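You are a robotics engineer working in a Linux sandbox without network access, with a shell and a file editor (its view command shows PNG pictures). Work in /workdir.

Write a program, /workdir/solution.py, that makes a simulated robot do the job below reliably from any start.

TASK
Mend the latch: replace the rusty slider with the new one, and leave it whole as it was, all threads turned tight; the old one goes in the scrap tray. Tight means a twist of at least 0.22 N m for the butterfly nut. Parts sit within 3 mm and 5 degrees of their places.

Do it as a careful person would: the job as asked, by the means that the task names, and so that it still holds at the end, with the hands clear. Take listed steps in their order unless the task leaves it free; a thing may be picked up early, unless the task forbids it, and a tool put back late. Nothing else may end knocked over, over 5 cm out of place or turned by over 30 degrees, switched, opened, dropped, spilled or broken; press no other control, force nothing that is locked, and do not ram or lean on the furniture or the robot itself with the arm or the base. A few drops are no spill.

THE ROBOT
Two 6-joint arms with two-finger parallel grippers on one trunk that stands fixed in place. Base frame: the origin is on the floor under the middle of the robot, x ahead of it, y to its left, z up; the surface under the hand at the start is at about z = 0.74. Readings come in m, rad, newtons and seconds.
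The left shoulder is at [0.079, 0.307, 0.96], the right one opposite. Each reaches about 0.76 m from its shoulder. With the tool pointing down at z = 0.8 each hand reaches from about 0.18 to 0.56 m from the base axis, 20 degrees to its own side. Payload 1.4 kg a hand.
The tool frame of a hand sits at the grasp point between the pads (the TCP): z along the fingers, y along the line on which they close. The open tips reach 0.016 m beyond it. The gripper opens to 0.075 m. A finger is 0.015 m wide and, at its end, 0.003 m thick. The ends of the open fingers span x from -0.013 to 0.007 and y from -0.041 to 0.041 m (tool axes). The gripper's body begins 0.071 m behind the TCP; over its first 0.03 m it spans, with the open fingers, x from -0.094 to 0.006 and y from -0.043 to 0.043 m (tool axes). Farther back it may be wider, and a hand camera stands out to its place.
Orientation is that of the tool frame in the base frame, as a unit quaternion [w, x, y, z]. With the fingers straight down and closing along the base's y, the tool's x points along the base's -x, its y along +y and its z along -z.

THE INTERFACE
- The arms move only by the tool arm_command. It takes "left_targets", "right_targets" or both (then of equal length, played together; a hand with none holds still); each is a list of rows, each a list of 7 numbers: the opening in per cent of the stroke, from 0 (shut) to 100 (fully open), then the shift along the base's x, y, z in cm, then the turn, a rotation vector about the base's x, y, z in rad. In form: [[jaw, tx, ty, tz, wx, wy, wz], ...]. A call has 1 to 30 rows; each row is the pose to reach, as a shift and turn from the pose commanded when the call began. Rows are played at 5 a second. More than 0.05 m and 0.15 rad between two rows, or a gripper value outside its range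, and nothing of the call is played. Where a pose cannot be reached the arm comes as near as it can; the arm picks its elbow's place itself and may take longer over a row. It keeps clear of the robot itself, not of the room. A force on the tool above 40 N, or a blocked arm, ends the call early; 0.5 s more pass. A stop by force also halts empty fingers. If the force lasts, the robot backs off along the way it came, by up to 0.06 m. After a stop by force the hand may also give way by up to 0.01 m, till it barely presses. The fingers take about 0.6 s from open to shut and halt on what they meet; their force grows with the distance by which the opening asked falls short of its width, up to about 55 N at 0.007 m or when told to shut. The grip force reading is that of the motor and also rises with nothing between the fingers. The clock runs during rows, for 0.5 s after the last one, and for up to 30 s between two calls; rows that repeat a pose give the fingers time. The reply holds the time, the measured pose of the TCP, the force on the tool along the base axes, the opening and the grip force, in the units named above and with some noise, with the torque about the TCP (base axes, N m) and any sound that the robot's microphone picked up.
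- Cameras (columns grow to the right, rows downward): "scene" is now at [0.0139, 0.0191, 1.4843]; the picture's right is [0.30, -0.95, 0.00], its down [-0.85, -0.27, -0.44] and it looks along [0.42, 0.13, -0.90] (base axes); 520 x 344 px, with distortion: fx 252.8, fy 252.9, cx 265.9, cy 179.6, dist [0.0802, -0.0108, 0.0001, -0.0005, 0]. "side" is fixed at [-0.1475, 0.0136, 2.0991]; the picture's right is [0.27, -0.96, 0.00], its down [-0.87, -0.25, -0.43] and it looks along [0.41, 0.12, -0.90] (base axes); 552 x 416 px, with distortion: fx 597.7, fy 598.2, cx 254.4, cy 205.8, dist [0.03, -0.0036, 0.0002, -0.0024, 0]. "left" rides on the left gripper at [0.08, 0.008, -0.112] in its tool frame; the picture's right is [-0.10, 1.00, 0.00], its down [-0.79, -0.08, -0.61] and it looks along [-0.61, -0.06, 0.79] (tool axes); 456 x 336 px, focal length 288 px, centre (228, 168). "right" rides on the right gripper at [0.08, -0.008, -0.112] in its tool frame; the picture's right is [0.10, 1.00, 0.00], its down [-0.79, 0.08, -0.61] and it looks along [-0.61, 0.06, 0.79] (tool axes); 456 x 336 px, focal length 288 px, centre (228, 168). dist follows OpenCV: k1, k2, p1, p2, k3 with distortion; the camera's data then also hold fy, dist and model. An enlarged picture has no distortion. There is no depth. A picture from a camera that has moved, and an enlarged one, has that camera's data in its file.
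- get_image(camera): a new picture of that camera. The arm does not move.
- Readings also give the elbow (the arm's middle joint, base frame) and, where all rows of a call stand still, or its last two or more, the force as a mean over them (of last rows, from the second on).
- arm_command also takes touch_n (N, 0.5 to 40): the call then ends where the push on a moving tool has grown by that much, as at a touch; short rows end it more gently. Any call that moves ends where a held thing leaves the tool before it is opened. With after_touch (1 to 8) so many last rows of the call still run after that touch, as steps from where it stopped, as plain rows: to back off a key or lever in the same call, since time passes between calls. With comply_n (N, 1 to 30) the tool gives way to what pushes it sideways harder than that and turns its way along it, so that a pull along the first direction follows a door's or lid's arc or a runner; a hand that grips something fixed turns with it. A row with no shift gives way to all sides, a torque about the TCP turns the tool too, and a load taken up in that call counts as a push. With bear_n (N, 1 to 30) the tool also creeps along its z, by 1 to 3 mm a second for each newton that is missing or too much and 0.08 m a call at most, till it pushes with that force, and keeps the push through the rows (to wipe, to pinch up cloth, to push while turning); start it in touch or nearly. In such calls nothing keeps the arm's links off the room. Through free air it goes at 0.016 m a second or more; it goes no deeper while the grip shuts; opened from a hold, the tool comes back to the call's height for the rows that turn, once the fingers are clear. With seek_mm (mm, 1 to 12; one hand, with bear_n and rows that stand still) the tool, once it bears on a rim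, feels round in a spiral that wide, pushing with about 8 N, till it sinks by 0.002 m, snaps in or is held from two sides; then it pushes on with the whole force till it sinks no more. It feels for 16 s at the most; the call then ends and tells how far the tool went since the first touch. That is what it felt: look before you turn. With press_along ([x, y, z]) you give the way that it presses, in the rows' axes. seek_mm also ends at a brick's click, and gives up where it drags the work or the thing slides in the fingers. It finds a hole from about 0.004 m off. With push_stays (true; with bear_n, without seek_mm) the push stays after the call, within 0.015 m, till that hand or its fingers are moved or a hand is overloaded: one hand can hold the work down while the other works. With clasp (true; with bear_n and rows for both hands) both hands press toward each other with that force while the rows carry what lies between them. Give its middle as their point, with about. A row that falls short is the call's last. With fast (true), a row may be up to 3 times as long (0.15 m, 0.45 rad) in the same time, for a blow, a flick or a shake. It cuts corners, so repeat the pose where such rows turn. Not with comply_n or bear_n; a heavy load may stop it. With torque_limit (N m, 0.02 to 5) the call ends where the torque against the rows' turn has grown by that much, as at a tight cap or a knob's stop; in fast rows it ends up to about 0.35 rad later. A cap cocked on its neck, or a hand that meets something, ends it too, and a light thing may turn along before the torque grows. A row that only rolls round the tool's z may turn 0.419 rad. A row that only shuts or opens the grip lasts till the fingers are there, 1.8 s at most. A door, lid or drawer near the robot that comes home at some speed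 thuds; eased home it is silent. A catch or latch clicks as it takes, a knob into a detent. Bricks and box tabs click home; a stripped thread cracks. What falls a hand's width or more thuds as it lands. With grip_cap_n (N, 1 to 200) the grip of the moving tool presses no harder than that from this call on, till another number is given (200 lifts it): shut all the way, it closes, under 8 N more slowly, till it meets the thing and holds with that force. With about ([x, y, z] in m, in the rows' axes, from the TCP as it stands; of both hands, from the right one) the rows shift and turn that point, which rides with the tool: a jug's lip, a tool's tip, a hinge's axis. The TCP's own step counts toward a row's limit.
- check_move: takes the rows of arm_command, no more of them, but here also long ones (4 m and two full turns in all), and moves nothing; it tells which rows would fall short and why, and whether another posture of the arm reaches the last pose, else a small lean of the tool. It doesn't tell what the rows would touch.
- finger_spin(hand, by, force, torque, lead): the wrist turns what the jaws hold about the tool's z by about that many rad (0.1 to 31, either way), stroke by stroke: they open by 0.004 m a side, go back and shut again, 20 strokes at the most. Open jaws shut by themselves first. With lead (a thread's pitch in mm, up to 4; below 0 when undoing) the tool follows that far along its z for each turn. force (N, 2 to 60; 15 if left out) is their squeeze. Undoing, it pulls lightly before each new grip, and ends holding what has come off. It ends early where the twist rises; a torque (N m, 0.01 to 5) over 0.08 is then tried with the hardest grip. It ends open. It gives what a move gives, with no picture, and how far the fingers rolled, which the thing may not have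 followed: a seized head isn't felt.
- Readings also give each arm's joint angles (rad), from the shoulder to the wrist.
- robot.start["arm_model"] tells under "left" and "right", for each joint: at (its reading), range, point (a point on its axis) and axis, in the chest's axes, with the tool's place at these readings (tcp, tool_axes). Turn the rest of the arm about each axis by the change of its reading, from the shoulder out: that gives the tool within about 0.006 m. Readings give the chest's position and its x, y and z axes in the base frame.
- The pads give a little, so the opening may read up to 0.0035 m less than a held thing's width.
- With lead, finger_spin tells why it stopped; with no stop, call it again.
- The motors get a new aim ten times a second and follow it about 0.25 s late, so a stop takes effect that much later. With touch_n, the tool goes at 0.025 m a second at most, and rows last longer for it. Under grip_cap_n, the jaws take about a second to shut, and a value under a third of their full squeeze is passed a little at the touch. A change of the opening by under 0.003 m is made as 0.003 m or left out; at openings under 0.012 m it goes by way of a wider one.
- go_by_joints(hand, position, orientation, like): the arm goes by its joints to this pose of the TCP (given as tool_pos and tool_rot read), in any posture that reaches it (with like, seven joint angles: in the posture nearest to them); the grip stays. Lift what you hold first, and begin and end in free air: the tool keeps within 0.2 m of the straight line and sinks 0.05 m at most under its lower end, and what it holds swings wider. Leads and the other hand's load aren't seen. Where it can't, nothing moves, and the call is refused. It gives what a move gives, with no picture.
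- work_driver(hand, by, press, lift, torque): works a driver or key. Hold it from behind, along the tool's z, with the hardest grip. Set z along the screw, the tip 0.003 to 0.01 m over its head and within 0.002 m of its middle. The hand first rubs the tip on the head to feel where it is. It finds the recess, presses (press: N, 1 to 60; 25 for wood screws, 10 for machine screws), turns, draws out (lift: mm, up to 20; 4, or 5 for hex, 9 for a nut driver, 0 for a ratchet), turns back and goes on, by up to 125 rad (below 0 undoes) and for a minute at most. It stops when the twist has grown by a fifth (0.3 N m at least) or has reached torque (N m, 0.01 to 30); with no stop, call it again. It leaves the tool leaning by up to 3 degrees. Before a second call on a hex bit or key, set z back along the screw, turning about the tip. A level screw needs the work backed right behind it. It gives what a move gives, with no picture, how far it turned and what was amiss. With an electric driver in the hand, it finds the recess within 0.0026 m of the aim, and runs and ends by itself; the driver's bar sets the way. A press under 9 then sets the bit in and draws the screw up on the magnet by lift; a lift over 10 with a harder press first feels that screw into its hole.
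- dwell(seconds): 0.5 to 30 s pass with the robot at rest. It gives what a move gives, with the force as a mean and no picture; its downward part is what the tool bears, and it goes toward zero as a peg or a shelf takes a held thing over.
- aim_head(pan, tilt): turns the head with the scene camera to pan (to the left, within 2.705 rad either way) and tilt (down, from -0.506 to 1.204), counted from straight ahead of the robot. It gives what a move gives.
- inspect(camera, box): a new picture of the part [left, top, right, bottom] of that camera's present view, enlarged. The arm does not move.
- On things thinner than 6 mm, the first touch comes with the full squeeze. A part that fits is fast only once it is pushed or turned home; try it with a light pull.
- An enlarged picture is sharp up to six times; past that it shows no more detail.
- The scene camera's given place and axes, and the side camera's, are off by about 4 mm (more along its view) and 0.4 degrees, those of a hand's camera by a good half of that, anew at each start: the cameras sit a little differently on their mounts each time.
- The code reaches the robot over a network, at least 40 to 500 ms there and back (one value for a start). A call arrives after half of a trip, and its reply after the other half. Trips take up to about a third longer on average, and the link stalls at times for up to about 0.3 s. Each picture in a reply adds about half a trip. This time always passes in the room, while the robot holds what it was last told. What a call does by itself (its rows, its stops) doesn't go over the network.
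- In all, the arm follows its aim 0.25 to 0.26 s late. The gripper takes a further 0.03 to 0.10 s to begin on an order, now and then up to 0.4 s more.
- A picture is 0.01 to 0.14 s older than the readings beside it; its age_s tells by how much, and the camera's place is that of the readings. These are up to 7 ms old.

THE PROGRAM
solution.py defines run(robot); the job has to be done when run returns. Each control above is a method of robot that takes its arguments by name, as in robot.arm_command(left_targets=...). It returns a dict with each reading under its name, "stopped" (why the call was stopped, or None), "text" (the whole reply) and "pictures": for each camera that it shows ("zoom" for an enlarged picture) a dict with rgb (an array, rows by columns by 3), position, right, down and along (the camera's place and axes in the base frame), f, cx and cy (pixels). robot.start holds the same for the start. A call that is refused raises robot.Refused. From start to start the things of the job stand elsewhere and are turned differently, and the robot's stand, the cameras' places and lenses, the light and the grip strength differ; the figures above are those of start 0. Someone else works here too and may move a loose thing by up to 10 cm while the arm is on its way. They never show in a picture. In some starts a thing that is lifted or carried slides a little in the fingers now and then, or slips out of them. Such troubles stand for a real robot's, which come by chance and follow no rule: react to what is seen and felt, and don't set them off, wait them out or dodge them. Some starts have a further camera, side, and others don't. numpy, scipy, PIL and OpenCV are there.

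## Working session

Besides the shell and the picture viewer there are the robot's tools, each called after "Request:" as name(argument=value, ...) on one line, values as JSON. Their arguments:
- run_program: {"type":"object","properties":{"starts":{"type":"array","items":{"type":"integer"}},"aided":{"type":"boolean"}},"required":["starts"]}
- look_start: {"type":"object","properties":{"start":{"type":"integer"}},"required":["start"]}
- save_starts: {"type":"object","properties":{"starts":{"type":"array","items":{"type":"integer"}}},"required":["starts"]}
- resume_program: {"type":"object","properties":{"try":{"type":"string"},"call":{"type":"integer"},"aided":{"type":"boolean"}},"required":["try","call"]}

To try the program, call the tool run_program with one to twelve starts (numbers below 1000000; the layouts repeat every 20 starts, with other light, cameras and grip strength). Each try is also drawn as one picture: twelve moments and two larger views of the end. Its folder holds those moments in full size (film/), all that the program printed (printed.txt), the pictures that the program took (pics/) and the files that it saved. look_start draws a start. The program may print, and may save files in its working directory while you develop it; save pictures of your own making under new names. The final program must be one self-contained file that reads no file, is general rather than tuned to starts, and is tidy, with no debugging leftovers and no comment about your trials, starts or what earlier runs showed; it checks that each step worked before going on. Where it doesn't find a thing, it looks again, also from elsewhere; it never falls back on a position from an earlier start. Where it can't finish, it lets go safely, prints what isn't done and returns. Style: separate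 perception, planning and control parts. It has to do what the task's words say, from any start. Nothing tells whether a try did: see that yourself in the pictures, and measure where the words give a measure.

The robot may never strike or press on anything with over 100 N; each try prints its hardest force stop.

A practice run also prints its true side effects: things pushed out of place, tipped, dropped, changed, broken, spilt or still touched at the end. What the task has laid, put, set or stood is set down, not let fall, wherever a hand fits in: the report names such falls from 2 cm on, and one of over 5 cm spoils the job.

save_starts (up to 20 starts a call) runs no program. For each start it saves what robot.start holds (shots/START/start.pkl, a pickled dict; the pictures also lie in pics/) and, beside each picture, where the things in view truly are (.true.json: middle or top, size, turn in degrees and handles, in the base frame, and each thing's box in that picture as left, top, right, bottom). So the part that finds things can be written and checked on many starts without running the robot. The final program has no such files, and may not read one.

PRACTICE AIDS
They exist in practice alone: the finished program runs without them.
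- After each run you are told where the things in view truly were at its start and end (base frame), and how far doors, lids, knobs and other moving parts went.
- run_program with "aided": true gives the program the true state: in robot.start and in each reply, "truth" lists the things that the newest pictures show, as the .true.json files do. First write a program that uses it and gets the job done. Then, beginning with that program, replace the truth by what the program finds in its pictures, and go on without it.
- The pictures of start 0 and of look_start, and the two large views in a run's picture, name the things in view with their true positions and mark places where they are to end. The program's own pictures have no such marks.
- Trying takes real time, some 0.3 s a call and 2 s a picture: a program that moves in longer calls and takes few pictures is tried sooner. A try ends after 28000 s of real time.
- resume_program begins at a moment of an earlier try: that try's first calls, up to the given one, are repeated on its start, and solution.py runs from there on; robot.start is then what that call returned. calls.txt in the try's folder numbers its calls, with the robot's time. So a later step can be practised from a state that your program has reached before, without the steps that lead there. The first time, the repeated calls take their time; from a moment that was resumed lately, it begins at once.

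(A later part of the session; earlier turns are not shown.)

Request:
run_program(starts=[200,201,202,203,204,205,206,207,208,209,210,211])

```text
start 200: the program ran to its end; ended at 823 s after 289 calls; force stops 0; side effects: none; picture: runs/033_start200/film.png
truly, at the start (base frame, m): latch plate middle [0.374, 0.243, 0.759], turned -103.0 degrees; slider middle [0.419, -0.013, 0.757], turned 32.0 degrees; latch cover middle [0.365, 0.204, 0.775], turned -103.0 degrees; stop pin middle [0.38, 0.27, 0.765], turned -103.0 degrees; butterfly nut middle [0.314, 0.216, 0.78], turned -103.0 degrees; butterfly nut middle [0.416, 0.192, 0.78], turned -103.0 degrees; cylinder lock middle [0.365, 0.204, 0.776], turned -103.0 degrees; rusty slider middle [0.369, 0.224, 0.775], turned -103.0 degrees; scrap top [0.405, -0.169, 0.744], turned -93.0 degrees; scrap tray middle [0.405, -0.169, 0.752], turned -93.0 degrees; lock holder middle [0.44, 0.53, 0.76], turned -90.0 degrees; latch leaflet middle [0.618, 0.461, 0.873], turned -91.0 degrees; radio leaflet middle [0.659, -0.04, 0.873], turned 90.0 degrees
truly, at the end (base frame, m): latch plate middle [0.374, 0.243, 0.759], turned -103.0 degrees; slider middle [0.369, 0.224, 0.775], turned -103.0 degrees; latch cover middle [0.365, 0.204, 0.775], turned -103.0 degrees; stop pin middle [0.38, 0.27, 0.765], turned -103.0 degrees; butterfly nut middle [0.314, 0.216, 0.78], turned -130.0 degrees; butterfly nut middle [0.416, 0.192, 0.78], turned -130.0 degrees; cylinder lock middle [0.365, 0.204, 0.776], turned -103.0 degrees; rusty slider middle [0.41, -0.172, 0.761], turned -4.0 degrees; scrap top [0.405, -0.169, 0.744], turned -93.0 degrees; lock holder middle [0.44, 0.529, 0.76], turned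 -90.0 degrees
The latch is mended.

start 201: the program ran to its end; ended at 906 s after 337 calls; force stops 0; side effects: none; picture: runs/033_start201/film.png
truly, at the start (base frame, m): latch plate middle [0.384, 0.278, 0.759], turned -84.0 degrees; slider middle [0.367, 0.053, 0.757], turned -10.0 degrees; latch cover middle [0.388, 0.238, 0.775], turned -84.0 degrees; stop pin middle [0.381, 0.306, 0.765], turned -84.0 degrees; butterfly nut middle [0.336, 0.233, 0.78], turned -84.0 degrees; butterfly nut middle [0.44, 0.244, 0.78], turned -84.0 degrees; cylinder lock middle [0.388, 0.238, 0.776], turned -84.0 degrees; rusty slider middle [0.386, 0.258, 0.775], turned -84.0 degrees; scrap top [0.378, -0.121, 0.744], turned -108.0 degrees; scrap tray middle [0.378, -0.121, 0.752], turned -108.0 degrees; lock holder middle [0.44, 0.53, 0.76], turned -90.0 degrees; latch leaflet middle [0.628, 0.461, 0.873], turned -92.0 degrees; radio leaflet middle [0.659, -0.04, 0.873], turned 90.0 degrees
truly, at the end (base frame, m): latch plate middle [0.384, 0.278, 0.759], turned -84.0 degrees; slider middle [0.386, 0.259, 0.775], turned -84.0 degrees; latch cover middle [0.388, 0.238, 0.775], turned -84.0 degrees; stop pin middle [0.381, 0.306, 0.765], turned -84.0 degrees; butterfly nut middle [0.336, 0.233, 0.78], turned -114.0 degrees; butterfly nut middle [0.44, 0.244, 0.78], turned -110.0 degrees; cylinder lock middle [0.388, 0.238, 0.776], turned -82.0 degrees; rusty slider middle [0.383, -0.122, 0.761], turned -18.0 degrees; scrap top [0.378, -0.121, 0.744], turned -108.0 degrees; lock holder middle [0.449, 0.527, 0.76], turned -92.0 degrees
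Trouble in scrapping the rusty slider: the left arm stopped in row 7 (left hand): the held thing left the tool; the commanded pose is now the measured one.
The latch is mended.

start 202: the program ran to its end; ended at 858 s after 287 calls; force stops 0; side effects: none; picture: runs/033_start202/film.png
truly, at the start (base frame, m): latch plate middle [0.393, 0.186, 0.759], turned -82.0 degrees; slider middle [0.422, -0.077, 0.757], turned -165.0 degrees; latch cover middle [0.399, 0.146, 0.775], turned -82.0 degrees; stop pin middle [0.389, 0.213, 0.765], turned -82.0 degrees; butterfly nut middle [0.347, 0.138, 0.78], turned -82.0 degrees; butterfly nut middle [0.45, 0.154, 0.78], turned -82.0 degrees; cylinder lock middle [0.399, 0.146, 0.776], turned -82.0 degrees; rusty slider middle [0.396, 0.166, 0.775], turned -82.0 degrees; scrap top [0.367, -0.245, 0.744], turned -88.0 degrees; scrap tray middle [0.367, -0.245, 0.752], turned -88.0 degrees; lock holder middle [0.44, 0.43, 0.76], turned -90.0 degrees; latch leaflet middle [0.636, 0.298, 0.873], turned -90.0 degrees; radio leaflet middle [0.659, -0.14, 0.873], turned 90.0 degrees
truly, at the end (base frame, m): latch plate middle [0.393, 0.186, 0.759], turned -82.0 degrees; slider middle [0.396, 0.166, 0.775], turned -81.0 degrees; latch cover middle [0.399, 0.146, 0.775], turned -82.0 degrees; stop pin middle [0.389, 0.213, 0.765], turned -82.0 degrees; butterfly nut middle [0.347, 0.138, 0.78], turned -109.0 degrees; butterfly nut middle [0.45, 0.154, 0.78], turned -109.0 degrees; cylinder lock middle [0.399, 0.146, 0.776], turned -82.0 degrees; rusty slider middle [0.377, -0.247, 0.761], turned 3.0 degrees; scrap top [0.367, -0.245, 0.744], turned -88.0 degrees; lock holder middle [0.45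, 0.429, 0.76], turned -90.0 degrees
The latch is mended.

start 203: the program ran to its end; ended at 823 s after 294 calls; force stops 0; side effects: none; picture: runs/033_start203/film.png
truly, at the start (base frame, m): latch plate middle [0.408, 0.293, 0.759], turned -73.0 degrees; slider middle [0.472, 0.045, 0.757], turned 29.0 degrees; latch cover middle [0.419, 0.255, 0.775], turned -73.0 degrees; stop pin middle [0.4, 0.32, 0.765], turned -73.0 degrees; butterfly nut middle [0.369, 0.24, 0.78], turned -73.0 degrees; butterfly nut middle [0.469, 0.27, 0.78], turned -73.0 degrees; cylinder lock middle [0.419, 0.255, 0.776], turned -73.0 degrees; rusty slider middle [0.414, 0.274, 0.775], turned -73.0 degrees; scrap top [0.451, -0.136, 0.744], turned -104.0 degrees; scrap tray middle [0.451, -0.136, 0.752], turned -104.0 degrees; lock holder middle [0.49, 0.58, 0.76], turned -90.0 degrees; latch leaflet middle [0.674, 0.47, 0.873], turned -90.0 degrees
truly, at the end (base frame, m): latch plate middle [0.408, 0.293, 0.759], turned -73.0 degrees; slider middle [0.414, 0.274, 0.775], turned -73.0 degrees; latch cover middle [0.419, 0.255, 0.775], turned -73.0 degrees; stop pin middle [0.4, 0.32, 0.765], turned -76.0 degrees; butterfly nut middle [0.369, 0.24, 0.78], turned -100.0 degrees; butterfly nut middle [0.469, 0.27, 0.78], turned -97.0 degrees; cylinder lock middle [0.419, 0.255, 0.776], turned -74.0 degrees; rusty slider middle [0.456, -0.139, 0.761], turned -14.0 degrees; scrap top [0.451, -0.136, 0.744], turned -104.0 degrees
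The latch is mended.

start 204: the program ran to its end; ended at 855 s after 277 calls; force stops 0; side effects: none; picture: runs/033_start204/film.png
truly, at the start (base frame, m): latch plate middle [0.43, 0.291, 0.759], turned -104.0 degrees; slider middle [0.441, 0.069, 0.757], turned 173.0 degrees; latch cover middle [0.421, 0.252, 0.775], turned -104.0 degrees; stop pin middle [0.437, 0.318, 0.765], turned -104.0 degrees; butterfly nut middle [0.37, 0.265, 0.78], turned -104.0 degrees; butterfly nut middle [0.471, 0.24, 0.78], turned -104.0 degrees; cylinder lock middle [0.421, 0.252, 0.776], turned -104.0 degrees; rusty slider middle [0.425, 0.272, 0.775], turned -104.0 degrees; scrap top [0.434, -0.071, 0.744], turned -68.0 degrees; scrap tray middle [0.434, -0.071, 0.752], turned -68.0 degrees; lock holder middle [0.49, 0.58, 0.76], turned -90.0 degrees; latch leaflet middle [0.664, 0.468, 0.873], turned -90.0 degrees
truly, at the end (base frame, m): latch plate middle [0.43, 0.291, 0.759], turned -104.0 degrees; slider middle [0.425, 0.272, 0.775], turned -104.0 degrees; latch cover middle [0.421, 0.252, 0.775], turned -104.0 degrees; stop pin middle [0.437, 0.318, 0.765], turned -103.0 degrees; butterfly nut middle [0.37, 0.265, 0.78], turned -131.0 degrees; butterfly nut middle [0.471, 0.24, 0.78], turned -131.0 degrees; cylinder lock middle [0.421, 0.252, 0.776], turned -105.0 degrees; rusty slider middle [0.427, -0.075, 0.761], turned -158.0 degrees; scrap top [0.434, -0.071, 0.744], turned -68.0 degrees
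The latch is mended.

start 205: the program ran to its end; ended at 768 s after 291 calls; force stops 0; side effects: none; picture: runs/033_start205/film.png
truly, at the start (base frame, m): latch plate middle [0.306, 0.298, 0.759], turned -92.0 degrees; slider middle [0.33, 0.038, 0.757], turned -49.0 degrees; latch cover middle [0.304, 0.259, 0.775], turned -92.0 degrees; stop pin middle [0.307, 0.326, 0.765], turned -92.0 degrees; butterfly nut middle [0.252, 0.261, 0.78], turned -92.0 degrees; butterfly nut middle [0.356, 0.256, 0.78], turned -92.0 degrees; cylinder lock middle [0.304, 0.259, 0.776], turned -92.0 degrees; rusty slider middle [0.305, 0.278, 0.775], turned -92.0 degrees; scrap top [0.32, -0.142, 0.744], turned -100.0 degrees; scrap tray middle [0.32, -0.142, 0.752], turned -100.0 degrees; lock holder middle [0.39, 0.53, 0.76], turned -90.0 degrees; latch leaflet middle [0.573, 0.448, 0.873], turned -94.0 degrees; radio leaflet middle [0.609, -0.04, 0.873], turned 90.0 degrees
truly, at the end (base frame, m): latch plate middle [0.306, 0.299, 0.759], turned -92.0 degrees; slider middle [0.305, 0.279, 0.775], turned -92.0 degrees; latch cover middle [0.304, 0.259, 0.775], turned -92.0 degrees; stop pin middle [0.307, 0.326, 0.765], turned -92.0 degrees; butterfly nut middle [0.252, 0.261, 0.78], turned -122.0 degrees; butterfly nut middle [0.356, 0.256, 0.78], turned -118.0 degrees; cylinder lock middle [0.304, 0.259, 0.776], turned -92.0 degrees; rusty slider middle [0.313, -0.138, 0.761], turned 179.0 degrees; scrap top [0.32, -0.142, 0.744], turned -100.0 degrees; lock holder middle [0.392, 0.53, 0.76], turned -89.0 degrees
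The latch is mended.

start 206: the program ran to its end; ended at 898 s after 326 calls; force stops 0; side effects: none; picture: runs/033_start206/film.png
truly, at the start (base frame, m): latch plate middle [0.468, 0.21, 0.759], turned -101.0 degrees; slider middle [0.522, -0.048, 0.757], turned 25.0 degrees; latch cover middle [0.461, 0.171, 0.775], turned -101.0 degrees; stop pin middle [0.474, 0.238, 0.765], turned -101.0 degrees; butterfly nut middle [0.41, 0.181, 0.78], turned -101.0 degrees; butterfly nut middle [0.512, 0.161, 0.78], turned -101.0 degrees; cylinder lock middle [0.461, 0.171, 0.776], turned -101.0 degrees; rusty slider middle [0.465, 0.191, 0.775], turned -101.0 degrees; scrap top [0.492, -0.224, 0.744], turned -95.0 degrees; scrap tray middle [0.492, -0.224, 0.752], turned -95.0 degrees; lock holder middle [0.54, 0.48, 0.76], turned -90.0 degrees
truly, at the end (base frame, m): latch plate middle [0.468, 0.21, 0.759], turned -101.0 degrees; slider middle [0.464, 0.191, 0.775], turned -101.0 degrees; latch cover middle [0.461, 0.171, 0.775], turned -101.0 degrees; stop pin middle [0.474, 0.238, 0.765], turned -100.0 degrees; butterfly nut middle [0.41, 0.181, 0.78], turned -130.0 degrees; butterfly nut middle [0.512, 0.161, 0.78], turned -125.0 degrees; cylinder lock middle [0.461, 0.171, 0.776], turned -101.0 degrees; rusty slider middle [0.499, -0.225, 0.761], turned -5.0 degrees; scrap top [0.492, -0.224, 0.744], turned -95.0 degrees
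Trouble in fitting the new slider: the left arm stopped in row 8 (left hand): the held thing left the tool; the commanded pose is now the measured one.
The latch is mended.

start 207: the program ran to its end; ended at 689 s after 269 calls; force stops 0; side effects: none; picture: runs/033_start207/film.png
truly, at the start (base frame, m): latch plate middle [0.376, 0.26, 0.759], turned -88.0 degrees; slider middle [0.321, -0.017, 0.757], turned -14.0 degrees; latch cover middle [0.378, 0.22, 0.775], turned -88.0 degrees; stop pin middle [0.375, 0.288, 0.765], turned -88.0 degrees; butterfly nut middle [0.326, 0.218, 0.78], turned -88.0 degrees; butterfly nut middle [0.43, 0.222, 0.78], turned -88.0 degrees; cylinder lock middle [0.378, 0.22, 0.776], turned -88.0 degrees; rusty slider middle [0.377, 0.24, 0.775], turned -88.0 degrees; scrap top [0.345, -0.134, 0.744], turned -95.0 degrees; scrap tray middle [0.345, -0.134, 0.752], turned -95.0 degrees; lock holder middle [0.39, 0.53, 0.76], turned -90.0 degrees; latch leaflet middle [0.591, 0.42, 0.873], turned -90.0 degrees; radio leaflet middle [0.609, -0.04, 0.873], turned 90.0 degrees
truly, at the end (base frame, m): latch plate middle [0.376, 0.26, 0.759], turned -88.0 degrees; slider middle [0.377, 0.24, 0.775], turned -89.0 degrees; latch cover middle [0.378, 0.22, 0.775], turned -88.0 degrees; stop pin middle [0.375, 0.288, 0.765], turned -89.0 degrees; butterfly nut middle [0.326, 0.218, 0.78], turned -118.0 degrees; butterfly nut middle [0.429, 0.222, 0.78], turned -113.0 degrees; cylinder lock middle [0.378, 0.22, 0.776], turned -89.0 degrees; rusty slider middle [0.337, -0.131, 0.761], turned -176.0 degrees; scrap top [0.345, -0.134, 0.744], turned -95.0 degrees; lock holder middle [0.39, 0.529,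 0.76], turned -90.0 degrees
The latch is mended.

start 208: the program ran to its end; ended at 891 s after 317 calls; force stops 0; side effects: none; picture: runs/033_start208/film.png
truly, at the start (base frame, m): latch plate middle [0.466, 0.187, 0.759], turned -76.0 degrees; slider middle [0.469, -0.071, 0.757], turned -166.0 degrees; latch cover middle [0.475, 0.148, 0.775], turned -76.0 degrees; stop pin middle [0.459, 0.214, 0.765], turned -76.0 degrees; butterfly nut middle [0.425, 0.135, 0.78], turned -76.0 degrees; butterfly nut middle [0.526, 0.16, 0.78], turned -76.0 degrees; cylinder lock middle [0.475, 0.148, 0.776], turned -76.0 degrees; rusty slider middle [0.471, 0.167, 0.775], turned -76.0 degrees; scrap top [0.469, -0.212, 0.744], turned -86.0 degrees; scrap tray middle [0.469, -0.212, 0.752], turned -86.0 degrees; lock holder middle [0.54, 0.48, 0.76], turned -90.0 degrees; latch leaflet middle [0.725, 0.365, 0.873], turned -92.0 degrees
truly, at the end (base frame, m): latch plate middle [0.466, 0.187, 0.759], turned -76.0 degrees; slider middle [0.47, 0.168, 0.775], turned -76.0 degrees; latch cover middle [0.475, 0.148, 0.775], turned -76.0 degrees; stop pin middle [0.459, 0.214, 0.765], turned -74.0 degrees; butterfly nut middle [0.425, 0.136, 0.78], turned -103.0 degrees; butterfly nut middle [0.526, 0.161, 0.78], turned -103.0 degrees; cylinder lock middle [0.475, 0.148, 0.776], turned -76.0 degrees; rusty slider middle [0.476, -0.215, 0.761], turned 4.0 degrees; scrap top [0.469, -0.212, 0.744], turned -86.0 degrees
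Trouble in fitting the new slider: the new slider is not where it was.
The latch is mended.

start 209: the program ran to its end; ended at 775 s after 261 calls; force stops 0; side effects: none; picture: runs/033_start209/film.png
truly, at the start (base frame, m): latch plate middle [0.404, 0.218, 0.759], turned -82.0 degrees; slider middle [0.415, -0.036, 0.757], turned -164.0 degrees; latch cover middle [0.409, 0.178, 0.775], turned -82.0 degrees; stop pin middle [0.4, 0.246, 0.765], turned -82.0 degrees; butterfly nut middle [0.358, 0.171, 0.78], turned -82.0 degrees; butterfly nut middle [0.461, 0.186, 0.78], turned -82.0 degrees; cylinder lock middle [0.409, 0.178, 0.776], turned -82.0 degrees; rusty slider middle [0.406, 0.198, 0.775], turned -82.0 degrees; scrap top [0.398, -0.199, 0.744], turned -116.0 degrees; scrap tray middle [0.398, -0.199, 0.752], turned -116.0 degrees; lock holder middle [0.44, 0.53, 0.76], turned -90.0 degrees; latch leaflet middle [0.633, 0.412, 0.873], turned -91.0 degrees; radio leaflet middle [0.659, -0.04, 0.873], turned 90.0 degrees
truly, at the end (base frame, m): latch plate middle [0.404, 0.218, 0.759], turned -82.0 degrees; slider middle [0.406, 0.198, 0.775], turned -82.0 degrees; latch cover middle [0.409, 0.178, 0.775], turned -82.0 degrees; stop pin middle [0.4, 0.246, 0.765], turned -81.0 degrees; butterfly nut middle [0.358, 0.171, 0.78], turned -109.0 degrees; butterfly nut middle [0.461, 0.186, 0.78], turned -103.0 degrees; cylinder lock middle [0.409, 0.178, 0.776], turned -83.0 degrees; rusty slider middle [0.401, -0.202, 0.761], turned -34.0 degrees; scrap top [0.398, -0.199, 0.744], turned -116.0 degrees; lock holder middle [0.441, 0.528, 0.76], turned -90.0 degrees
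The latch is mended.

start 210: the program ran to its end; ended at 870 s after 295 calls; force stops 0; side effects: none; picture: runs/033_start210/film.png
truly, at the start (base frame, m): latch plate middle [0.286, 0.288, 0.759], turned -106.0 degrees; slider middle [0.288, 0.045, 0.757], turned -22.0 degrees; latch cover middle [0.275, 0.249, 0.775], turned -106.0 degrees; stop pin middle [0.293, 0.315, 0.765], turned -106.0 degrees; butterfly nut middle [0.225, 0.263, 0.78], turned -106.0 degrees; butterfly nut middle [0.325, 0.235, 0.78], turned -106.0 degrees; cylinder lock middle [0.275, 0.249, 0.776], turned -106.0 degrees; rusty slider middle [0.28, 0.268, 0.775], turned -106.0 degrees; scrap top [0.295, -0.141, 0.744], turned -77.0 degrees; scrap tray middle [0.295, -0.141, 0.752], turned -77.0 degrees; latch leaflet middle [0.541, 0.47, 0.873], turned -90.0 degrees; lock holder middle [0.34, 0.58, 0.76], turned -90.0 degrees; radio leaflet middle [0.559, 0.01, 0.873], turned 90.0 degrees; speaker horn middle [0.715, 0.542, 0.841], turned 65.0 degrees
truly, at the end (base frame, m): latch plate middle [0.286, 0.288, 0.759], turned -106.0 degrees; slider middle [0.28, 0.269, 0.775], turned -106.0 degrees; latch cover middle [0.275, 0.249, 0.775], turned -106.0 degrees; stop pin middle [0.293, 0.315, 0.765], turned -106.0 degrees; butterfly nut middle [0.225, 0.263, 0.78], turned -140.0 degrees; butterfly nut middle [0.325, 0.235, 0.78], turned -132.0 degrees; cylinder lock middle [0.275, 0.249, 0.776], turned -106.0 degrees; rusty slider middle [0.287, -0.129, 0.761], turned -167.0 degrees; scrap top [0.295, -0.142, 0.744], turned -77.0 degrees; lock holder middle [0.339, 0.579, 0.76], turned -89.0 degrees
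The latch is mended.

start 211: the program ran to its end; ended at 682 s after 261 calls; force stops 0; side effects: none; picture: runs/033_start211/film.png
truly, at the start (base frame, m): latch plate middle [0.359, 0.343, 0.759], turned -92.0 degrees; slider middle [0.366, 0.068, 0.757], turned -174.0 degrees; latch cover middle [0.358, 0.303, 0.775], turned -92.0 degrees; stop pin middle [0.36, 0.371, 0.765], turned -92.0 degrees; butterfly nut middle [0.306, 0.305, 0.78], turned -92.0 degrees; butterfly nut middle [0.41, 0.301, 0.78], turned -92.0 degrees; cylinder lock middle [0.358, 0.303, 0.776], turned -92.0 degrees; rusty slider middle [0.359, 0.323, 0.775], turned -92.0 degrees; scrap top [0.377, -0.056, 0.744], turned -88.0 degrees; scrap tray middle [0.377, -0.056, 0.752], turned -88.0 degrees; radio leaflet middle [0.659, 0.06, 0.873], turned 90.0 degrees
truly, at the end (base frame, m): latch plate middle [0.359, 0.343, 0.759], turned -92.0 degrees; slider middle [0.359, 0.323, 0.775], turned -92.0 degrees; latch cover middle [0.358, 0.303, 0.775], turned -92.0 degrees; stop pin middle [0.36, 0.371, 0.765], turned -93.0 degrees; butterfly nut middle [0.306, 0.305, 0.78], turned -119.0 degrees; butterfly nut middle [0.41, 0.301, 0.78], turned -119.0 degrees; cylinder lock middle [0.358, 0.303, 0.776], turned -92.0 degrees; rusty slider middle [0.37, -0.058, 0.761], turned -177.0 degrees; scrap top [0.377, -0.056, 0.744], turned -88.0 degrees; lock holder middle [0.438, 0.629, 0.76], turned -89.0 degrees
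The latch is mended.
```

View /workdir/runs/033_start201/film.png

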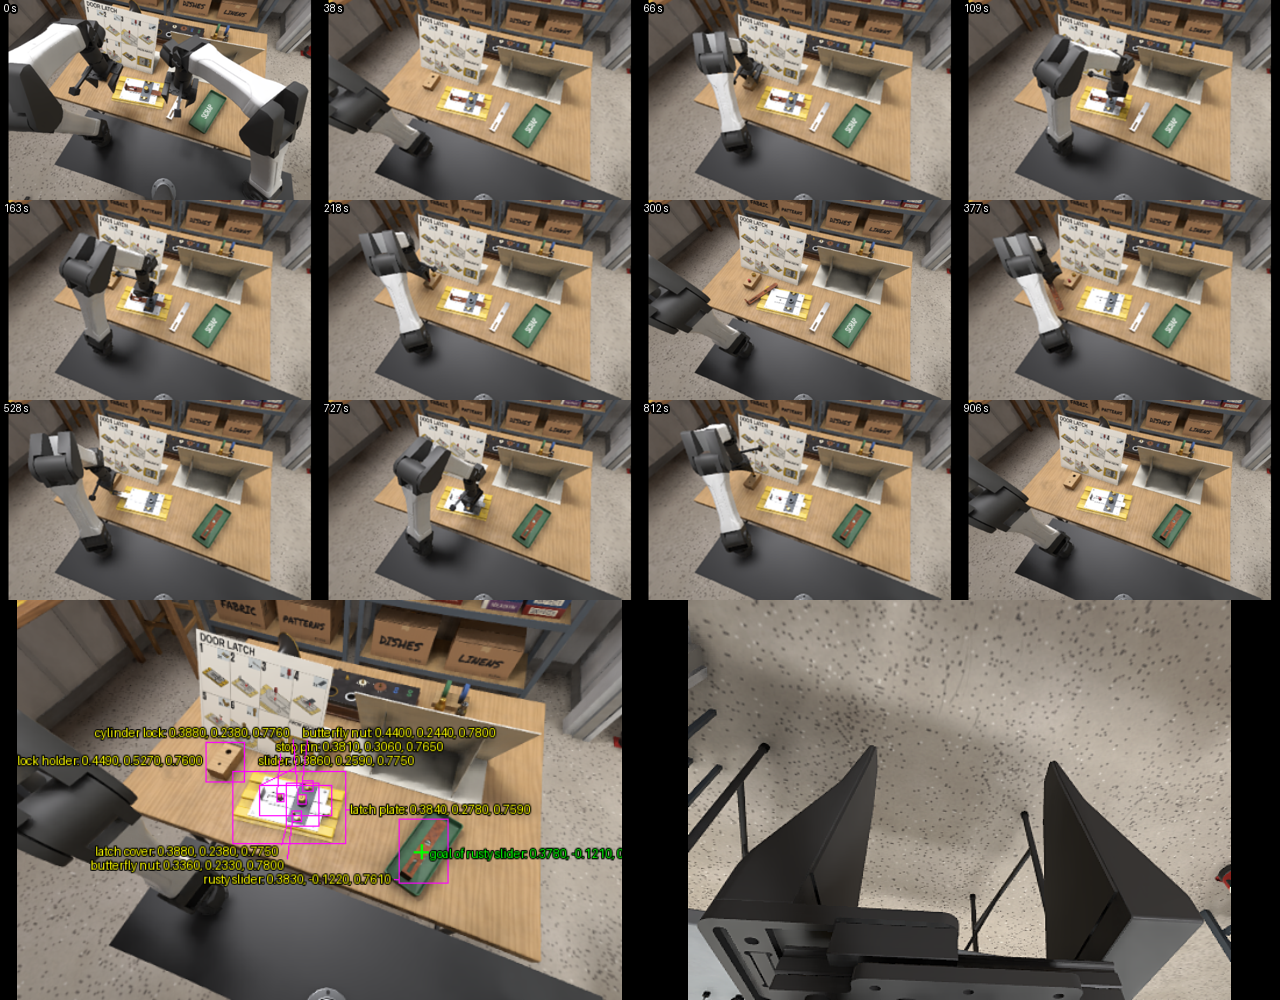

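```bash
cd /workdir; ls runs/033_start208 runs/033_start208/pics | head -80; for s in 201 206; do grep -n -i "left the tool\|stopped\|thud" runs/033_start$s/calls.txt | cut -c1-250; done; head -5 runs/033_start208/calls.txt | cut -c1-200
```

```text
runs/033_start208:
calls.txt
film
film.png
pics
printed.txt
solution.py

runs/033_start208/pics:
000_left.json
000_left.png
000_right.json
000_right.png
000_scene.json
000_scene.png
000_side.json
000_side.png
001_zoom.json
001_zoom.png
002_zoom.json
002_zoom.png
011_scene.json
011_scene.png
012_zoom.json
012_zoom.png
013_zoom.json
013_zoom.png
014_zoom.json
014_zoom.png
015_zoom.json
015_zoom.png
016_zoom.json
016_zoom.png
017_zoom.json
017_zoom.png
018_zoom.json
018_zoom.png
020_zoom.json
020_zoom.png
022_zoom.json
022_zoom.png
023_zoom.json
023_zoom.png
025_zoom.json
025_zoom.png
026_zoom.json
026_zoom.png
027_zoom.json
027_zoom.png
029_zoom.json
029_zoom.png
030_zoom.json
030_zoom.png
033_left.json
033_left.png
036_left.json
036_left.png
048_zoom.json
048_zoom.png
049_left.json
049_left.png
052_left.json
052_left.png
054_zoom.json
054_zoom.png
055_left.json
055_left.png
070_left.json
070_left.png
073_left.json
073_left.png
075_left.json
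075_left.png
085_zoom.json
085_zoom.png
086_left.json
086_left.png
090_left.json
090_left.png
092_zoom.json
1 0.2 s inspect
2 0.7 s inspect
3 1.8 s arm_command
4 6.1 s arm_command
5 7.0 s arm_command
```

```bash
cd /workdir; ls runs/033_start208/pics/*scene.png runs/033_start206/pics/*scene.png; python3 - <<'EOF'
import cv2,glob,numpy as np
rows=[]
for s in (208,206):
    fs=sorted(glob.glob(f'/workdir/runs/033_start{s}/pics/*scene.png'))[1:4]
    rows.append(np.hstack([cv2.resize(cv2.imread(f)[70:250,130:440],None,fx=1.7,fy=1.7,interpolation=cv2.INTER_CUBIC) for f in fs]))
cv2.imwrite('/tmp/m.png',np.vstack(rows))
EOF
```

```text
runs/033_start206/pics/000_scene.png
runs/033_start206/pics/011_scene.png
runs/033_start206/pics/188_scene.png
runs/033_start206/pics/360_scene.png
runs/033_start208/pics/000_scene.png
runs/033_start208/pics/011_scene.png
runs/033_start208/pics/159_scene.png
runs/033_start208/pics/351_scene.png
```

View /tmp/m.png

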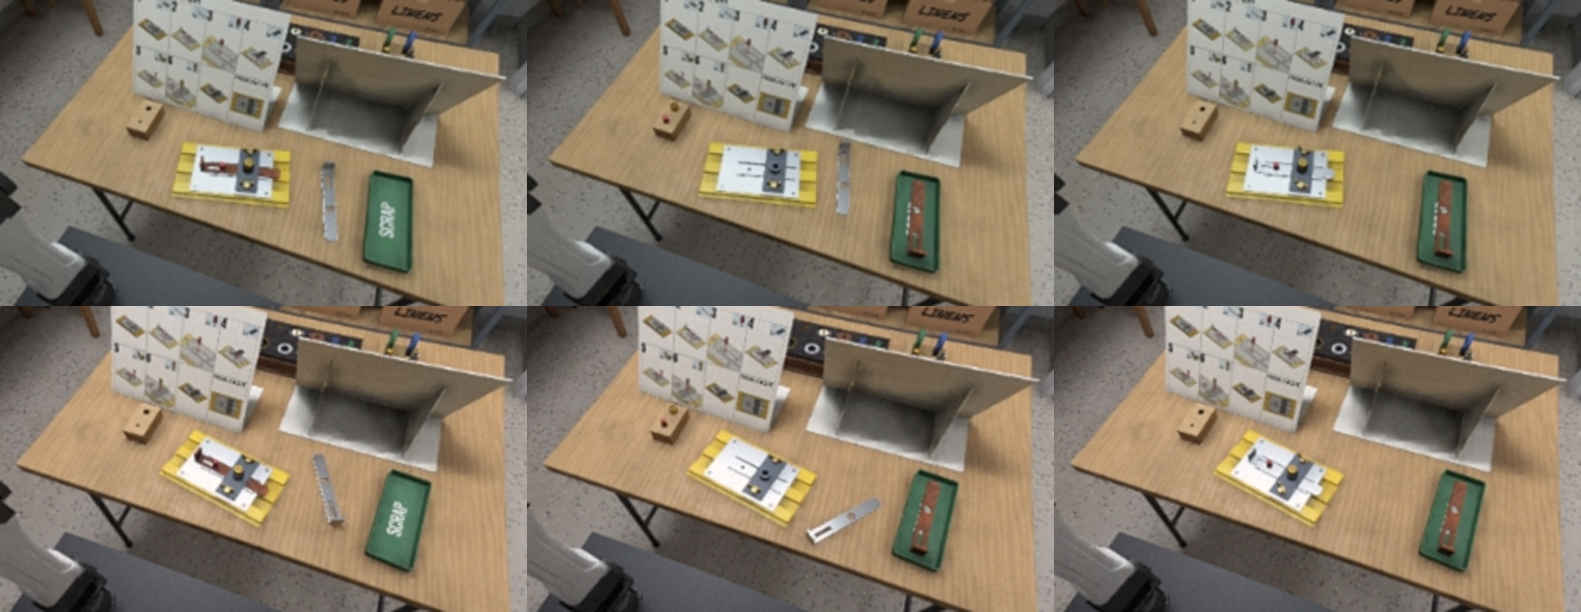

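Request:
run_program(starts=[212,213,214,215,216,217,218,219,5321,77406,410033,902218])

```text
start 212: the program ran to its end; ended at 779 s after 308 calls; force stops 0; side effects: none; picture: runs/034_start212/film.png
truly, at the start (base frame, m): latch plate middle [0.352, 0.314, 0.759], turned -85.0 degrees; slider middle [0.399, 0.07, 0.757], turned 154.0 degrees; latch cover middle [0.355, 0.274, 0.775], turned -85.0 degrees; stop pin middle [0.349, 0.341, 0.765], turned -85.0 degrees; butterfly nut middle [0.303, 0.269, 0.78], turned -85.0 degrees; butterfly nut middle [0.407, 0.278, 0.78], turned -85.0 degrees; cylinder lock middle [0.355, 0.274, 0.776], turned -85.0 degrees; rusty slider middle [0.354, 0.294, 0.775], turned -85.0 degrees; scrap top [0.374, -0.112, 0.744], turned -109.0 degrees; scrap tray middle [0.374, -0.112, 0.752], turned -109.0 degrees; lock holder middle [0.44, 0.58, 0.76], turned -90.0 degrees; latch leaflet middle [0.622, 0.522, 0.873], turned -90.0 degrees; radio leaflet middle [0.659, 0.01, 0.873], turned 90.0 degrees
truly, at the end (base frame, m): latch plate middle [0.352, 0.314, 0.759], turned -85.0 degrees; slider middle [0.354, 0.294, 0.775], turned -85.0 degrees; latch cover middle [0.355, 0.274, 0.775], turned -85.0 degrees; stop pin middle [0.349, 0.341, 0.766], turned -85.0 degrees; butterfly nut middle [0.303, 0.269, 0.78], turned -112.0 degrees; butterfly nut middle [0.407, 0.278, 0.78], turned -112.0 degrees; cylinder lock middle [0.355, 0.274, 0.776], turned -85.0 degrees; rusty slider middle [0.385, -0.121, 0.761], turned -27.0 degrees; scrap top [0.374, -0.112, 0.744], turned -109.0 degrees; lock holder middle [0.441, 0.58, 0.76], turned -90.0 degrees
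Trouble in scrapping the rusty slider: the tray is not where it was.
Trouble in fitting the new slider: the new slider is not where it was.
The latch is mended.

start 213: the program ran to its end; ended at 773 s after 308 calls; force stops 0; side effects: none; picture: runs/034_start213/film.png
truly, at the start (base frame, m): latch plate middle [0.354, 0.337, 0.759], turned -95.0 degrees; slider middle [0.361, 0.096, 0.757], turned 18.0 degrees; latch cover middle [0.35, 0.297, 0.775], turned -95.0 degrees; stop pin middle [0.356, 0.365, 0.765], turned -95.0 degrees; butterfly nut middle [0.299, 0.302, 0.78], turned -95.0 degrees; butterfly nut middle [0.402, 0.293, 0.78], turned -95.0 degrees; cylinder lock middle [0.35, 0.297, 0.776], turned -95.0 degrees; rusty slider middle [0.352, 0.317, 0.775], turned -95.0 degrees; scrap top [0.409, -0.117, 0.744], turned -72.0 degrees; scrap tray middle [0.409, -0.117, 0.752], turned -72.0 degrees; lock holder middle [0.44, 0.58, 0.76], turned -90.0 degrees; latch leaflet middle [0.623, 0.521, 0.873], turned -94.0 degrees; radio leaflet middle [0.659, 0.01, 0.873], turned 90.0 degrees
truly, at the end (base frame, m): latch plate middle [0.354, 0.337, 0.759], turned -95.0 degrees; slider middle [0.353, 0.318, 0.775], turned -95.0 degrees; latch cover middle [0.35, 0.298, 0.775], turned -95.0 degrees; stop pin middle [0.356, 0.365, 0.765], turned -95.0 degrees; butterfly nut middle [0.299, 0.302, 0.78], turned -122.0 degrees; butterfly nut middle [0.402, 0.293, 0.78], turned -119.0 degrees; cylinder lock middle [0.35, 0.298, 0.776], turned -94.0 degrees; rusty slider middle [0.402, -0.115, 0.761], turned -163.0 degrees; scrap top [0.409, -0.117, 0.744], turned -72.0 degrees; lock holder middle [0.433, 0.602, 0.76], turned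 -91.0 degrees
Trouble in standing the pin in the holder: the pin is not to be seen in its place.
The latch is mended.

start 214: the program ran to its end; ended at 810 s after 293 calls; force stops 0; side effects: none; picture: runs/034_start214/film.png
truly, at the start (base frame, m): latch plate middle [0.317, 0.307, 0.759], turned -108.0 degrees; slider middle [0.325, 0.075, 0.757], turned 6.0 degrees; latch cover middle [0.305, 0.269, 0.775], turned -108.0 degrees; stop pin middle [0.326, 0.333, 0.765], turned -108.0 degrees; butterfly nut middle [0.255, 0.285, 0.78], turned -108.0 degrees; butterfly nut middle [0.354, 0.252, 0.78], turned -108.0 degrees; cylinder lock middle [0.305, 0.269, 0.776], turned -108.0 degrees; rusty slider middle [0.311, 0.288, 0.775], turned -108.0 degrees; scrap top [0.359, -0.141, 0.744], turned -120.0 degrees; scrap tray middle [0.359, -0.141, 0.752], turned -120.0 degrees; lock holder middle [0.39, 0.53, 0.76], turned -90.0 degrees; latch leaflet middle [0.575, 0.419, 0.873], turned -90.0 degrees; radio leaflet middle [0.609, -0.04, 0.873], turned 90.0 degrees
truly, at the end (base frame, m): latch plate middle [0.317, 0.307, 0.759], turned -108.0 degrees; slider middle [0.311, 0.288, 0.775], turned -108.0 degrees; latch cover middle [0.305, 0.269, 0.775], turned -108.0 degrees; stop pin middle [0.326, 0.333, 0.765], turned -109.0 degrees; butterfly nut middle [0.256, 0.285, 0.78], turned -141.0 degrees; butterfly nut middle [0.354, 0.253, 0.78], turned -134.0 degrees; cylinder lock middle [0.305, 0.269, 0.776], turned -109.0 degrees; rusty slider middle [0.366, -0.148, 0.761], turned -38.0 degrees; scrap top [0.359, -0.141, 0.744], turned -120.0 degrees; lock holder middle [0.393, 0.531, 0.76], turned -89.0 degrees
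The latch is mended.

start 215: the program ran to its end; ended at 782 s after 294 calls; force stops 0; side effects: none; picture: runs/034_start215/film.png
truly, at the start (base frame, m): latch plate middle [0.387, 0.169, 0.759], turned -104.0 degrees; slider middle [0.436, -0.044, 0.757], turned -173.0 degrees; latch cover middle [0.378, 0.13, 0.775], turned -104.0 degrees; stop pin middle [0.394, 0.196, 0.765], turned -104.0 degrees; butterfly nut middle [0.327, 0.142, 0.78], turned -104.0 degrees; butterfly nut middle [0.429, 0.118, 0.78], turned -104.0 degrees; cylinder lock middle [0.378, 0.13, 0.776], turned -104.0 degrees; rusty slider middle [0.383, 0.15, 0.775], turned -104.0 degrees; scrap top [0.408, -0.199, 0.744], turned -98.0 degrees; scrap tray middle [0.408, -0.199, 0.752], turned -98.0 degrees; lock holder middle [0.44, 0.53, 0.76], turned -90.0 degrees; latch leaflet middle [0.636, 0.399, 0.873], turned -91.0 degrees; radio leaflet middle [0.659, -0.04, 0.873], turned 90.0 degrees
truly, at the end (base frame, m): latch plate middle [0.387, 0.169, 0.759], turned -104.0 degrees; slider middle [0.382, 0.149, 0.775], turned -104.0 degrees; latch cover middle [0.378, 0.13, 0.775], turned -104.0 degrees; stop pin middle [0.394, 0.196, 0.765], turned -105.0 degrees; butterfly nut middle [0.327, 0.142, 0.78], turned -133.0 degrees; butterfly nut middle [0.429, 0.118, 0.78], turned -127.0 degrees; cylinder lock middle [0.378, 0.13, 0.776], turned -103.0 degrees; rusty slider middle [0.412, -0.202, 0.761], turned -8.0 degrees; scrap top [0.408, -0.199, 0.744], turned -98.0 degrees; lock holder middle [0.439, 0.529, 0.76], turned -89.0 degrees
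The latch is mended.

start 216: the program ran to its end; ended at 793 s after 298 calls; force stops 0; side effects: none; picture: runs/034_start216/film.png
truly, at the start (base frame, m): latch plate middle [0.337, 0.196, 0.759], turned -88.0 degrees; slider middle [0.338, -0.056, 0.757], turned 29.0 degrees; latch cover middle [0.338, 0.156, 0.775], turned -88.0 degrees; stop pin middle [0.335, 0.224, 0.765], turned -88.0 degrees; butterfly nut middle [0.286, 0.153, 0.78], turned -88.0 degrees; butterfly nut middle [0.39, 0.158, 0.78], turned -88.0 degrees; cylinder lock middle [0.338, 0.156, 0.776], turned -88.0 degrees; rusty slider middle [0.337, 0.176, 0.775], turned -88.0 degrees; scrap top [0.359, -0.222, 0.744], turned -78.0 degrees; scrap tray middle [0.359, -0.222, 0.752], turned -78.0 degrees; lock holder middle [0.39, 0.48, 0.76], turned -90.0 degrees; latch leaflet middle [0.574, 0.364, 0.873], turned -88.0 degrees; radio leaflet middle [0.609, -0.09, 0.873], turned 90.0 degrees
truly, at the end (base frame, m): latch plate middle [0.337, 0.196, 0.759], turned -88.0 degrees; slider middle [0.337, 0.176, 0.775], turned -88.0 degrees; latch cover middle [0.338, 0.156, 0.775], turned -88.0 degrees; stop pin middle [0.335, 0.224, 0.765], turned -89.0 degrees; butterfly nut middle [0.286, 0.154, 0.78], turned -115.0 degrees; butterfly nut middle [0.39, 0.158, 0.78], turned -114.0 degrees; cylinder lock middle [0.338, 0.156, 0.776], turned -88.0 degrees; rusty slider middle [0.365, -0.227, 0.761], turned 12.0 degrees; scrap top [0.359, -0.222, 0.744], turned -78.0 degrees; lock holder middle [0.391, 0.481, 0.76], turned -89.0 degrees
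The latch is mended.

start 217: the program ran to its end; ended at 755 s after 292 calls; force stops 0; side effects: none; picture: runs/034_start217/film.png
truly, at the start (base frame, m): latch plate middle [0.416, 0.172, 0.759], turned -83.0 degrees; slider middle [0.384, -0.052, 0.757], turned -10.0 degrees; latch cover middle [0.42, 0.132, 0.775], turned -83.0 degrees; stop pin middle [0.412, 0.199, 0.765], turned -83.0 degrees; butterfly nut middle [0.369, 0.126, 0.78], turned -83.0 degrees; butterfly nut middle [0.472, 0.138, 0.78], turned -83.0 degrees; cylinder lock middle [0.42, 0.132, 0.776], turned -83.0 degrees; rusty slider middle [0.418, 0.152, 0.775], turned -83.0 degrees; scrap tray middle [0.434, -0.158, 0.752], turned -94.0 degrees; lock holder middle [0.49, 0.53, 0.76], turned -90.0 degrees
truly, at the end (base frame, m): latch plate middle [0.416, 0.172, 0.759], turned -83.0 degrees; slider middle [0.418, 0.151, 0.775], turned -83.0 degrees; latch cover middle [0.42, 0.132, 0.775], turned -83.0 degrees; stop pin middle [0.412, 0.199, 0.765], turned -84.0 degrees; butterfly nut middle [0.369, 0.126, 0.78], turned -110.0 degrees; butterfly nut middle [0.472, 0.138, 0.78], turned -110.0 degrees; cylinder lock middle [0.42, 0.132, 0.776], turned -82.0 degrees; rusty slider middle [0.438, -0.156, 0.761], turned -4.0 degrees; scrap top [0.434, -0.158, 0.744], turned -94.0 degrees
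The latch is mended.

start 218: the program ran to its end; ended at 829 s after 309 calls; force stops 0; side effects: none; picture: runs/034_start218/film.png
truly, at the start (base frame, m): latch plate middle [0.434, 0.222, 0.759], turned -95.0 degrees; slider middle [0.432, -0.02, 0.757], turned 27.0 degrees; latch cover middle [0.431, 0.182, 0.775], turned -95.0 degrees; stop pin middle [0.437, 0.25, 0.765], turned -95.0 degrees; butterfly nut middle [0.379, 0.187, 0.78], turned -95.0 degrees; butterfly nut middle [0.483, 0.178, 0.78], turned -95.0 degrees; cylinder lock middle [0.431, 0.182, 0.776], turned -95.0 degrees; rusty slider middle [0.433, 0.202, 0.775], turned -95.0 degrees; scrap top [0.432, -0.231, 0.744], turned -99.0 degrees; lock holder middle [0.49, 0.48, 0.76], turned -90.0 degrees; scrap tray middle [0.432, -0.231, 0.752], turned -99.0 degrees; latch leaflet middle [0.671, 0.364, 0.873], turned -87.0 degrees
truly, at the end (base frame, m): latch plate middle [0.434, 0.222, 0.759], turned -95.0 degrees; slider middle [0.433, 0.202, 0.775], turned -95.0 degrees; latch cover middle [0.431, 0.182, 0.775], turned -95.0 degrees; stop pin middle [0.437, 0.25, 0.765], turned -95.0 degrees; butterfly nut middle [0.379, 0.187, 0.78], turned -122.0 degrees; butterfly nut middle [0.483, 0.178, 0.78], turned -119.0 degrees; cylinder lock middle [0.431, 0.182, 0.776], turned -94.0 degrees; rusty slider middle [0.437, -0.232, 0.761], turned -10.0 degrees; scrap top [0.432, -0.231, 0.744], turned -99.0 degrees
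The latch is mended.

start 219: the program ran to its end; ended at 781 s after 294 calls; force stops 0; side effects: none; picture: runs/034_start219/film.png
truly, at the start (base frame, m): latch plate middle [0.409, 0.266, 0.759], turned -74.0 degrees; slider middle [0.389, 0.008, 0.757], turned -5.0 degrees; latch cover middle [0.42, 0.227, 0.775], turned -74.0 degrees; stop pin middle [0.402, 0.292, 0.765], turned -74.0 degrees; butterfly nut middle [0.37, 0.213, 0.78], turned -74.0 degrees; butterfly nut middle [0.47, 0.241, 0.78], turned -74.0 degrees; cylinder lock middle [0.42, 0.227, 0.776], turned -74.0 degrees; rusty slider middle [0.415, 0.246, 0.775], turned -74.0 degrees; scrap top [0.463, -0.122, 0.744], turned -84.0 degrees; scrap tray middle [0.463, -0.122, 0.752], turned -84.0 degrees; lock holder middle [0.49, 0.58, 0.76], turned -90.0 degrees; latch leaflet middle [0.668, 0.465, 0.873], turned -87.0 degrees
truly, at the end (base frame, m): latch plate middle [0.409, 0.266, 0.759], turned -74.0 degrees; slider middle [0.415, 0.247, 0.775], turned -74.0 degrees; latch cover middle [0.42, 0.227, 0.775], turned -74.0 degrees; stop pin middle [0.402, 0.293, 0.765], turned -76.0 degrees; butterfly nut middle [0.37, 0.213, 0.78], turned -104.0 degrees; butterfly nut middle [0.47, 0.241, 0.78], turned -98.0 degrees; cylinder lock middle [0.42, 0.227, 0.776], turned -73.0 degrees; rusty slider middle [0.471, -0.122, 0.761], turned 6.0 degrees; scrap top [0.463, -0.122, 0.744], turned -84.0 degrees
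The latch is mended.

start 5321: the program ran to its end; ended at 765 s after 306 calls; force stops 0; side effects: none; picture: runs/034_start5321/film.png
truly, at the start (base frame, m): latch plate middle [0.384, 0.278, 0.759], turned -84.0 degrees; slider middle [0.367, 0.053, 0.757], turned -10.0 degrees; latch cover middle [0.388, 0.238, 0.775], turned -84.0 degrees; stop pin middle [0.381, 0.306, 0.765], turned -84.0 degrees; butterfly nut middle [0.336, 0.233, 0.78], turned -84.0 degrees; butterfly nut middle [0.44, 0.244, 0.78], turned -84.0 degrees; cylinder lock middle [0.388, 0.238, 0.776], turned -84.0 degrees; rusty slider middle [0.386, 0.258, 0.775], turned -84.0 degrees; scrap top [0.378, -0.121, 0.744], turned -108.0 degrees; scrap tray middle [0.378, -0.121, 0.752], turned -108.0 degrees; lock holder middle [0.44, 0.53, 0.76], turned -90.0 degrees; radio leaflet middle [0.659, -0.04, 0.873], turned 90.0 degrees; latch leaflet middle [0.627, 0.462, 0.873], turned -92.0 degrees
truly, at the end (base frame, m): latch plate middle [0.384, 0.278, 0.759], turned -84.0 degrees; slider middle [0.386, 0.258, 0.775], turned -84.0 degrees; latch cover middle [0.388, 0.238, 0.775], turned -84.0 degrees; stop pin middle [0.381, 0.306, 0.765], turned -86.0 degrees; butterfly nut middle [0.336, 0.233, 0.78], turned -111.0 degrees; butterfly nut middle [0.44, 0.244, 0.78], turned -110.0 degrees; cylinder lock middle [0.388, 0.238, 0.776], turned -84.0 degrees; rusty slider middle [0.386, -0.121, 0.761], turned -18.0 degrees; scrap top [0.378, -0.121, 0.744], turned -108.0 degrees; lock holder middle [0.446, 0.53, 0.76], turned -90.0 degrees
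Trouble in fitting the new slider: the new slider is not where it was.
The latch is mended.

start 77406: the program ran to its end; ended at 844 s after 296 calls; force stops 0; side effects: none; picture: runs/034_start77406/film.png
truly, at the start (base frame, m): latch plate middle [0.468, 0.21, 0.759], turned -101.0 degrees; slider middle [0.522, -0.048, 0.757], turned 25.0 degrees; latch cover middle [0.461, 0.171, 0.775], turned -101.0 degrees; stop pin middle [0.474, 0.238, 0.765], turned -101.0 degrees; butterfly nut middle [0.41, 0.181, 0.78], turned -101.0 degrees; butterfly nut middle [0.512, 0.161, 0.78], turned -101.0 degrees; cylinder lock middle [0.461, 0.171, 0.776], turned -101.0 degrees; rusty slider middle [0.465, 0.19, 0.775], turned -101.0 degrees; scrap top [0.492, -0.224, 0.744], turned -95.0 degrees; scrap tray middle [0.492, -0.224, 0.752], turned -95.0 degrees; lock holder middle [0.54, 0.48, 0.76], turned -90.0 degrees
truly, at the end (base frame, m): latch plate middle [0.469, 0.21, 0.759], turned -101.0 degrees; slider middle [0.465, 0.191, 0.775], turned -101.0 degrees; latch cover middle [0.461, 0.171, 0.775], turned -101.0 degrees; stop pin middle [0.474, 0.238, 0.765], turned -101.0 degrees; butterfly nut middle [0.41, 0.181, 0.78], turned -131.0 degrees; butterfly nut middle [0.512, 0.161, 0.78], turned -125.0 degrees; cylinder lock middle [0.461, 0.171, 0.776], turned -100.0 degrees; rusty slider middle [0.504, -0.217, 0.761], turned -4.0 degrees; scrap top [0.492, -0.225, 0.744], turned -95.0 degrees
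The latch is mended.

start 410033: the program ran to its end; ended at 727 s after 278 calls; force stops 0; side effects: none; picture: runs/034_start410033/film.png
truly, at the start (base frame, m): latch plate middle [0.354, 0.337, 0.759], turned -95.0 degrees; slider middle [0.361, 0.096, 0.757], turned 18.0 degrees; latch cover middle [0.351, 0.297, 0.775], turned -95.0 degrees; stop pin middle [0.356, 0.365, 0.765], turned -95.0 degrees; butterfly nut middle [0.299, 0.302, 0.78], turned -95.0 degrees; butterfly nut middle [0.402, 0.293, 0.78], turned -95.0 degrees; cylinder lock middle [0.351, 0.297, 0.776], turned -95.0 degrees; rusty slider middle [0.352, 0.317, 0.775], turned -95.0 degrees; scrap top [0.409, -0.117, 0.744], turned -72.0 degrees; scrap tray middle [0.409, -0.117, 0.752], turned -72.0 degrees; lock holder middle [0.44, 0.58, 0.76], turned -90.0 degrees; radio leaflet middle [0.659, 0.01, 0.873], turned 90.0 degrees
truly, at the end (base frame, m): latch plate middle [0.354, 0.337, 0.759], turned -95.0 degrees; slider middle [0.352, 0.318, 0.775], turned -95.0 degrees; latch cover middle [0.351, 0.297, 0.775], turned -95.0 degrees; stop pin middle [0.356, 0.365, 0.765], turned -96.0 degrees; butterfly nut middle [0.299, 0.302, 0.78], turned -125.0 degrees; butterfly nut middle [0.402, 0.293, 0.78], turned -122.0 degrees; cylinder lock middle [0.351, 0.297, 0.776], turned -93.0 degrees; rusty slider middle [0.401, -0.116, 0.761], turned -163.0 degrees; scrap top [0.409, -0.117, 0.744], turned -72.0 degrees; lock holder middle [0.443, 0.596, 0.76], turned -89.0 degrees
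The latch is mended.

start 902218: the program ran to its end; ended at 791 s after 303 calls; force stops 0; side effects: none; picture: runs/034_start902218/film.png
truly, at the start (base frame, m): latch plate middle [0.434, 0.222, 0.759], turned -95.0 degrees; slider middle [0.432, -0.02, 0.757], turned 27.0 degrees; latch cover middle [0.431, 0.182, 0.775], turned -95.0 degrees; stop pin middle [0.437, 0.25, 0.765], turned -95.0 degrees; butterfly nut middle [0.379, 0.187, 0.78], turned -95.0 degrees; butterfly nut middle [0.483, 0.178, 0.78], turned -95.0 degrees; cylinder lock middle [0.431, 0.182, 0.776], turned -95.0 degrees; rusty slider middle [0.433, 0.202, 0.775], turned -95.0 degrees; scrap top [0.432, -0.231, 0.744], turned -99.0 degrees; scrap tray middle [0.432, -0.231, 0.752], turned -99.0 degrees; lock holder middle [0.49, 0.48, 0.76], turned -90.0 degrees; latch leaflet middle [0.671, 0.364, 0.873], turned -87.0 degrees
truly, at the end (base frame, m): latch plate middle [0.434, 0.222, 0.759], turned -95.0 degrees; slider middle [0.433, 0.202, 0.775], turned -95.0 degrees; latch cover middle [0.431, 0.182, 0.775], turned -95.0 degrees; stop pin middle [0.437, 0.25, 0.765], turned -96.0 degrees; butterfly nut middle [0.379, 0.187, 0.78], turned -122.0 degrees; butterfly nut middle [0.483, 0.178, 0.78], turned -122.0 degrees; cylinder lock middle [0.431, 0.182, 0.776], turned -94.0 degrees; rusty slider middle [0.439, -0.233, 0.761], turned -9.0 degrees; scrap top [0.432, -0.231, 0.744], turned -99.0 degrees
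The latch is mended.
```

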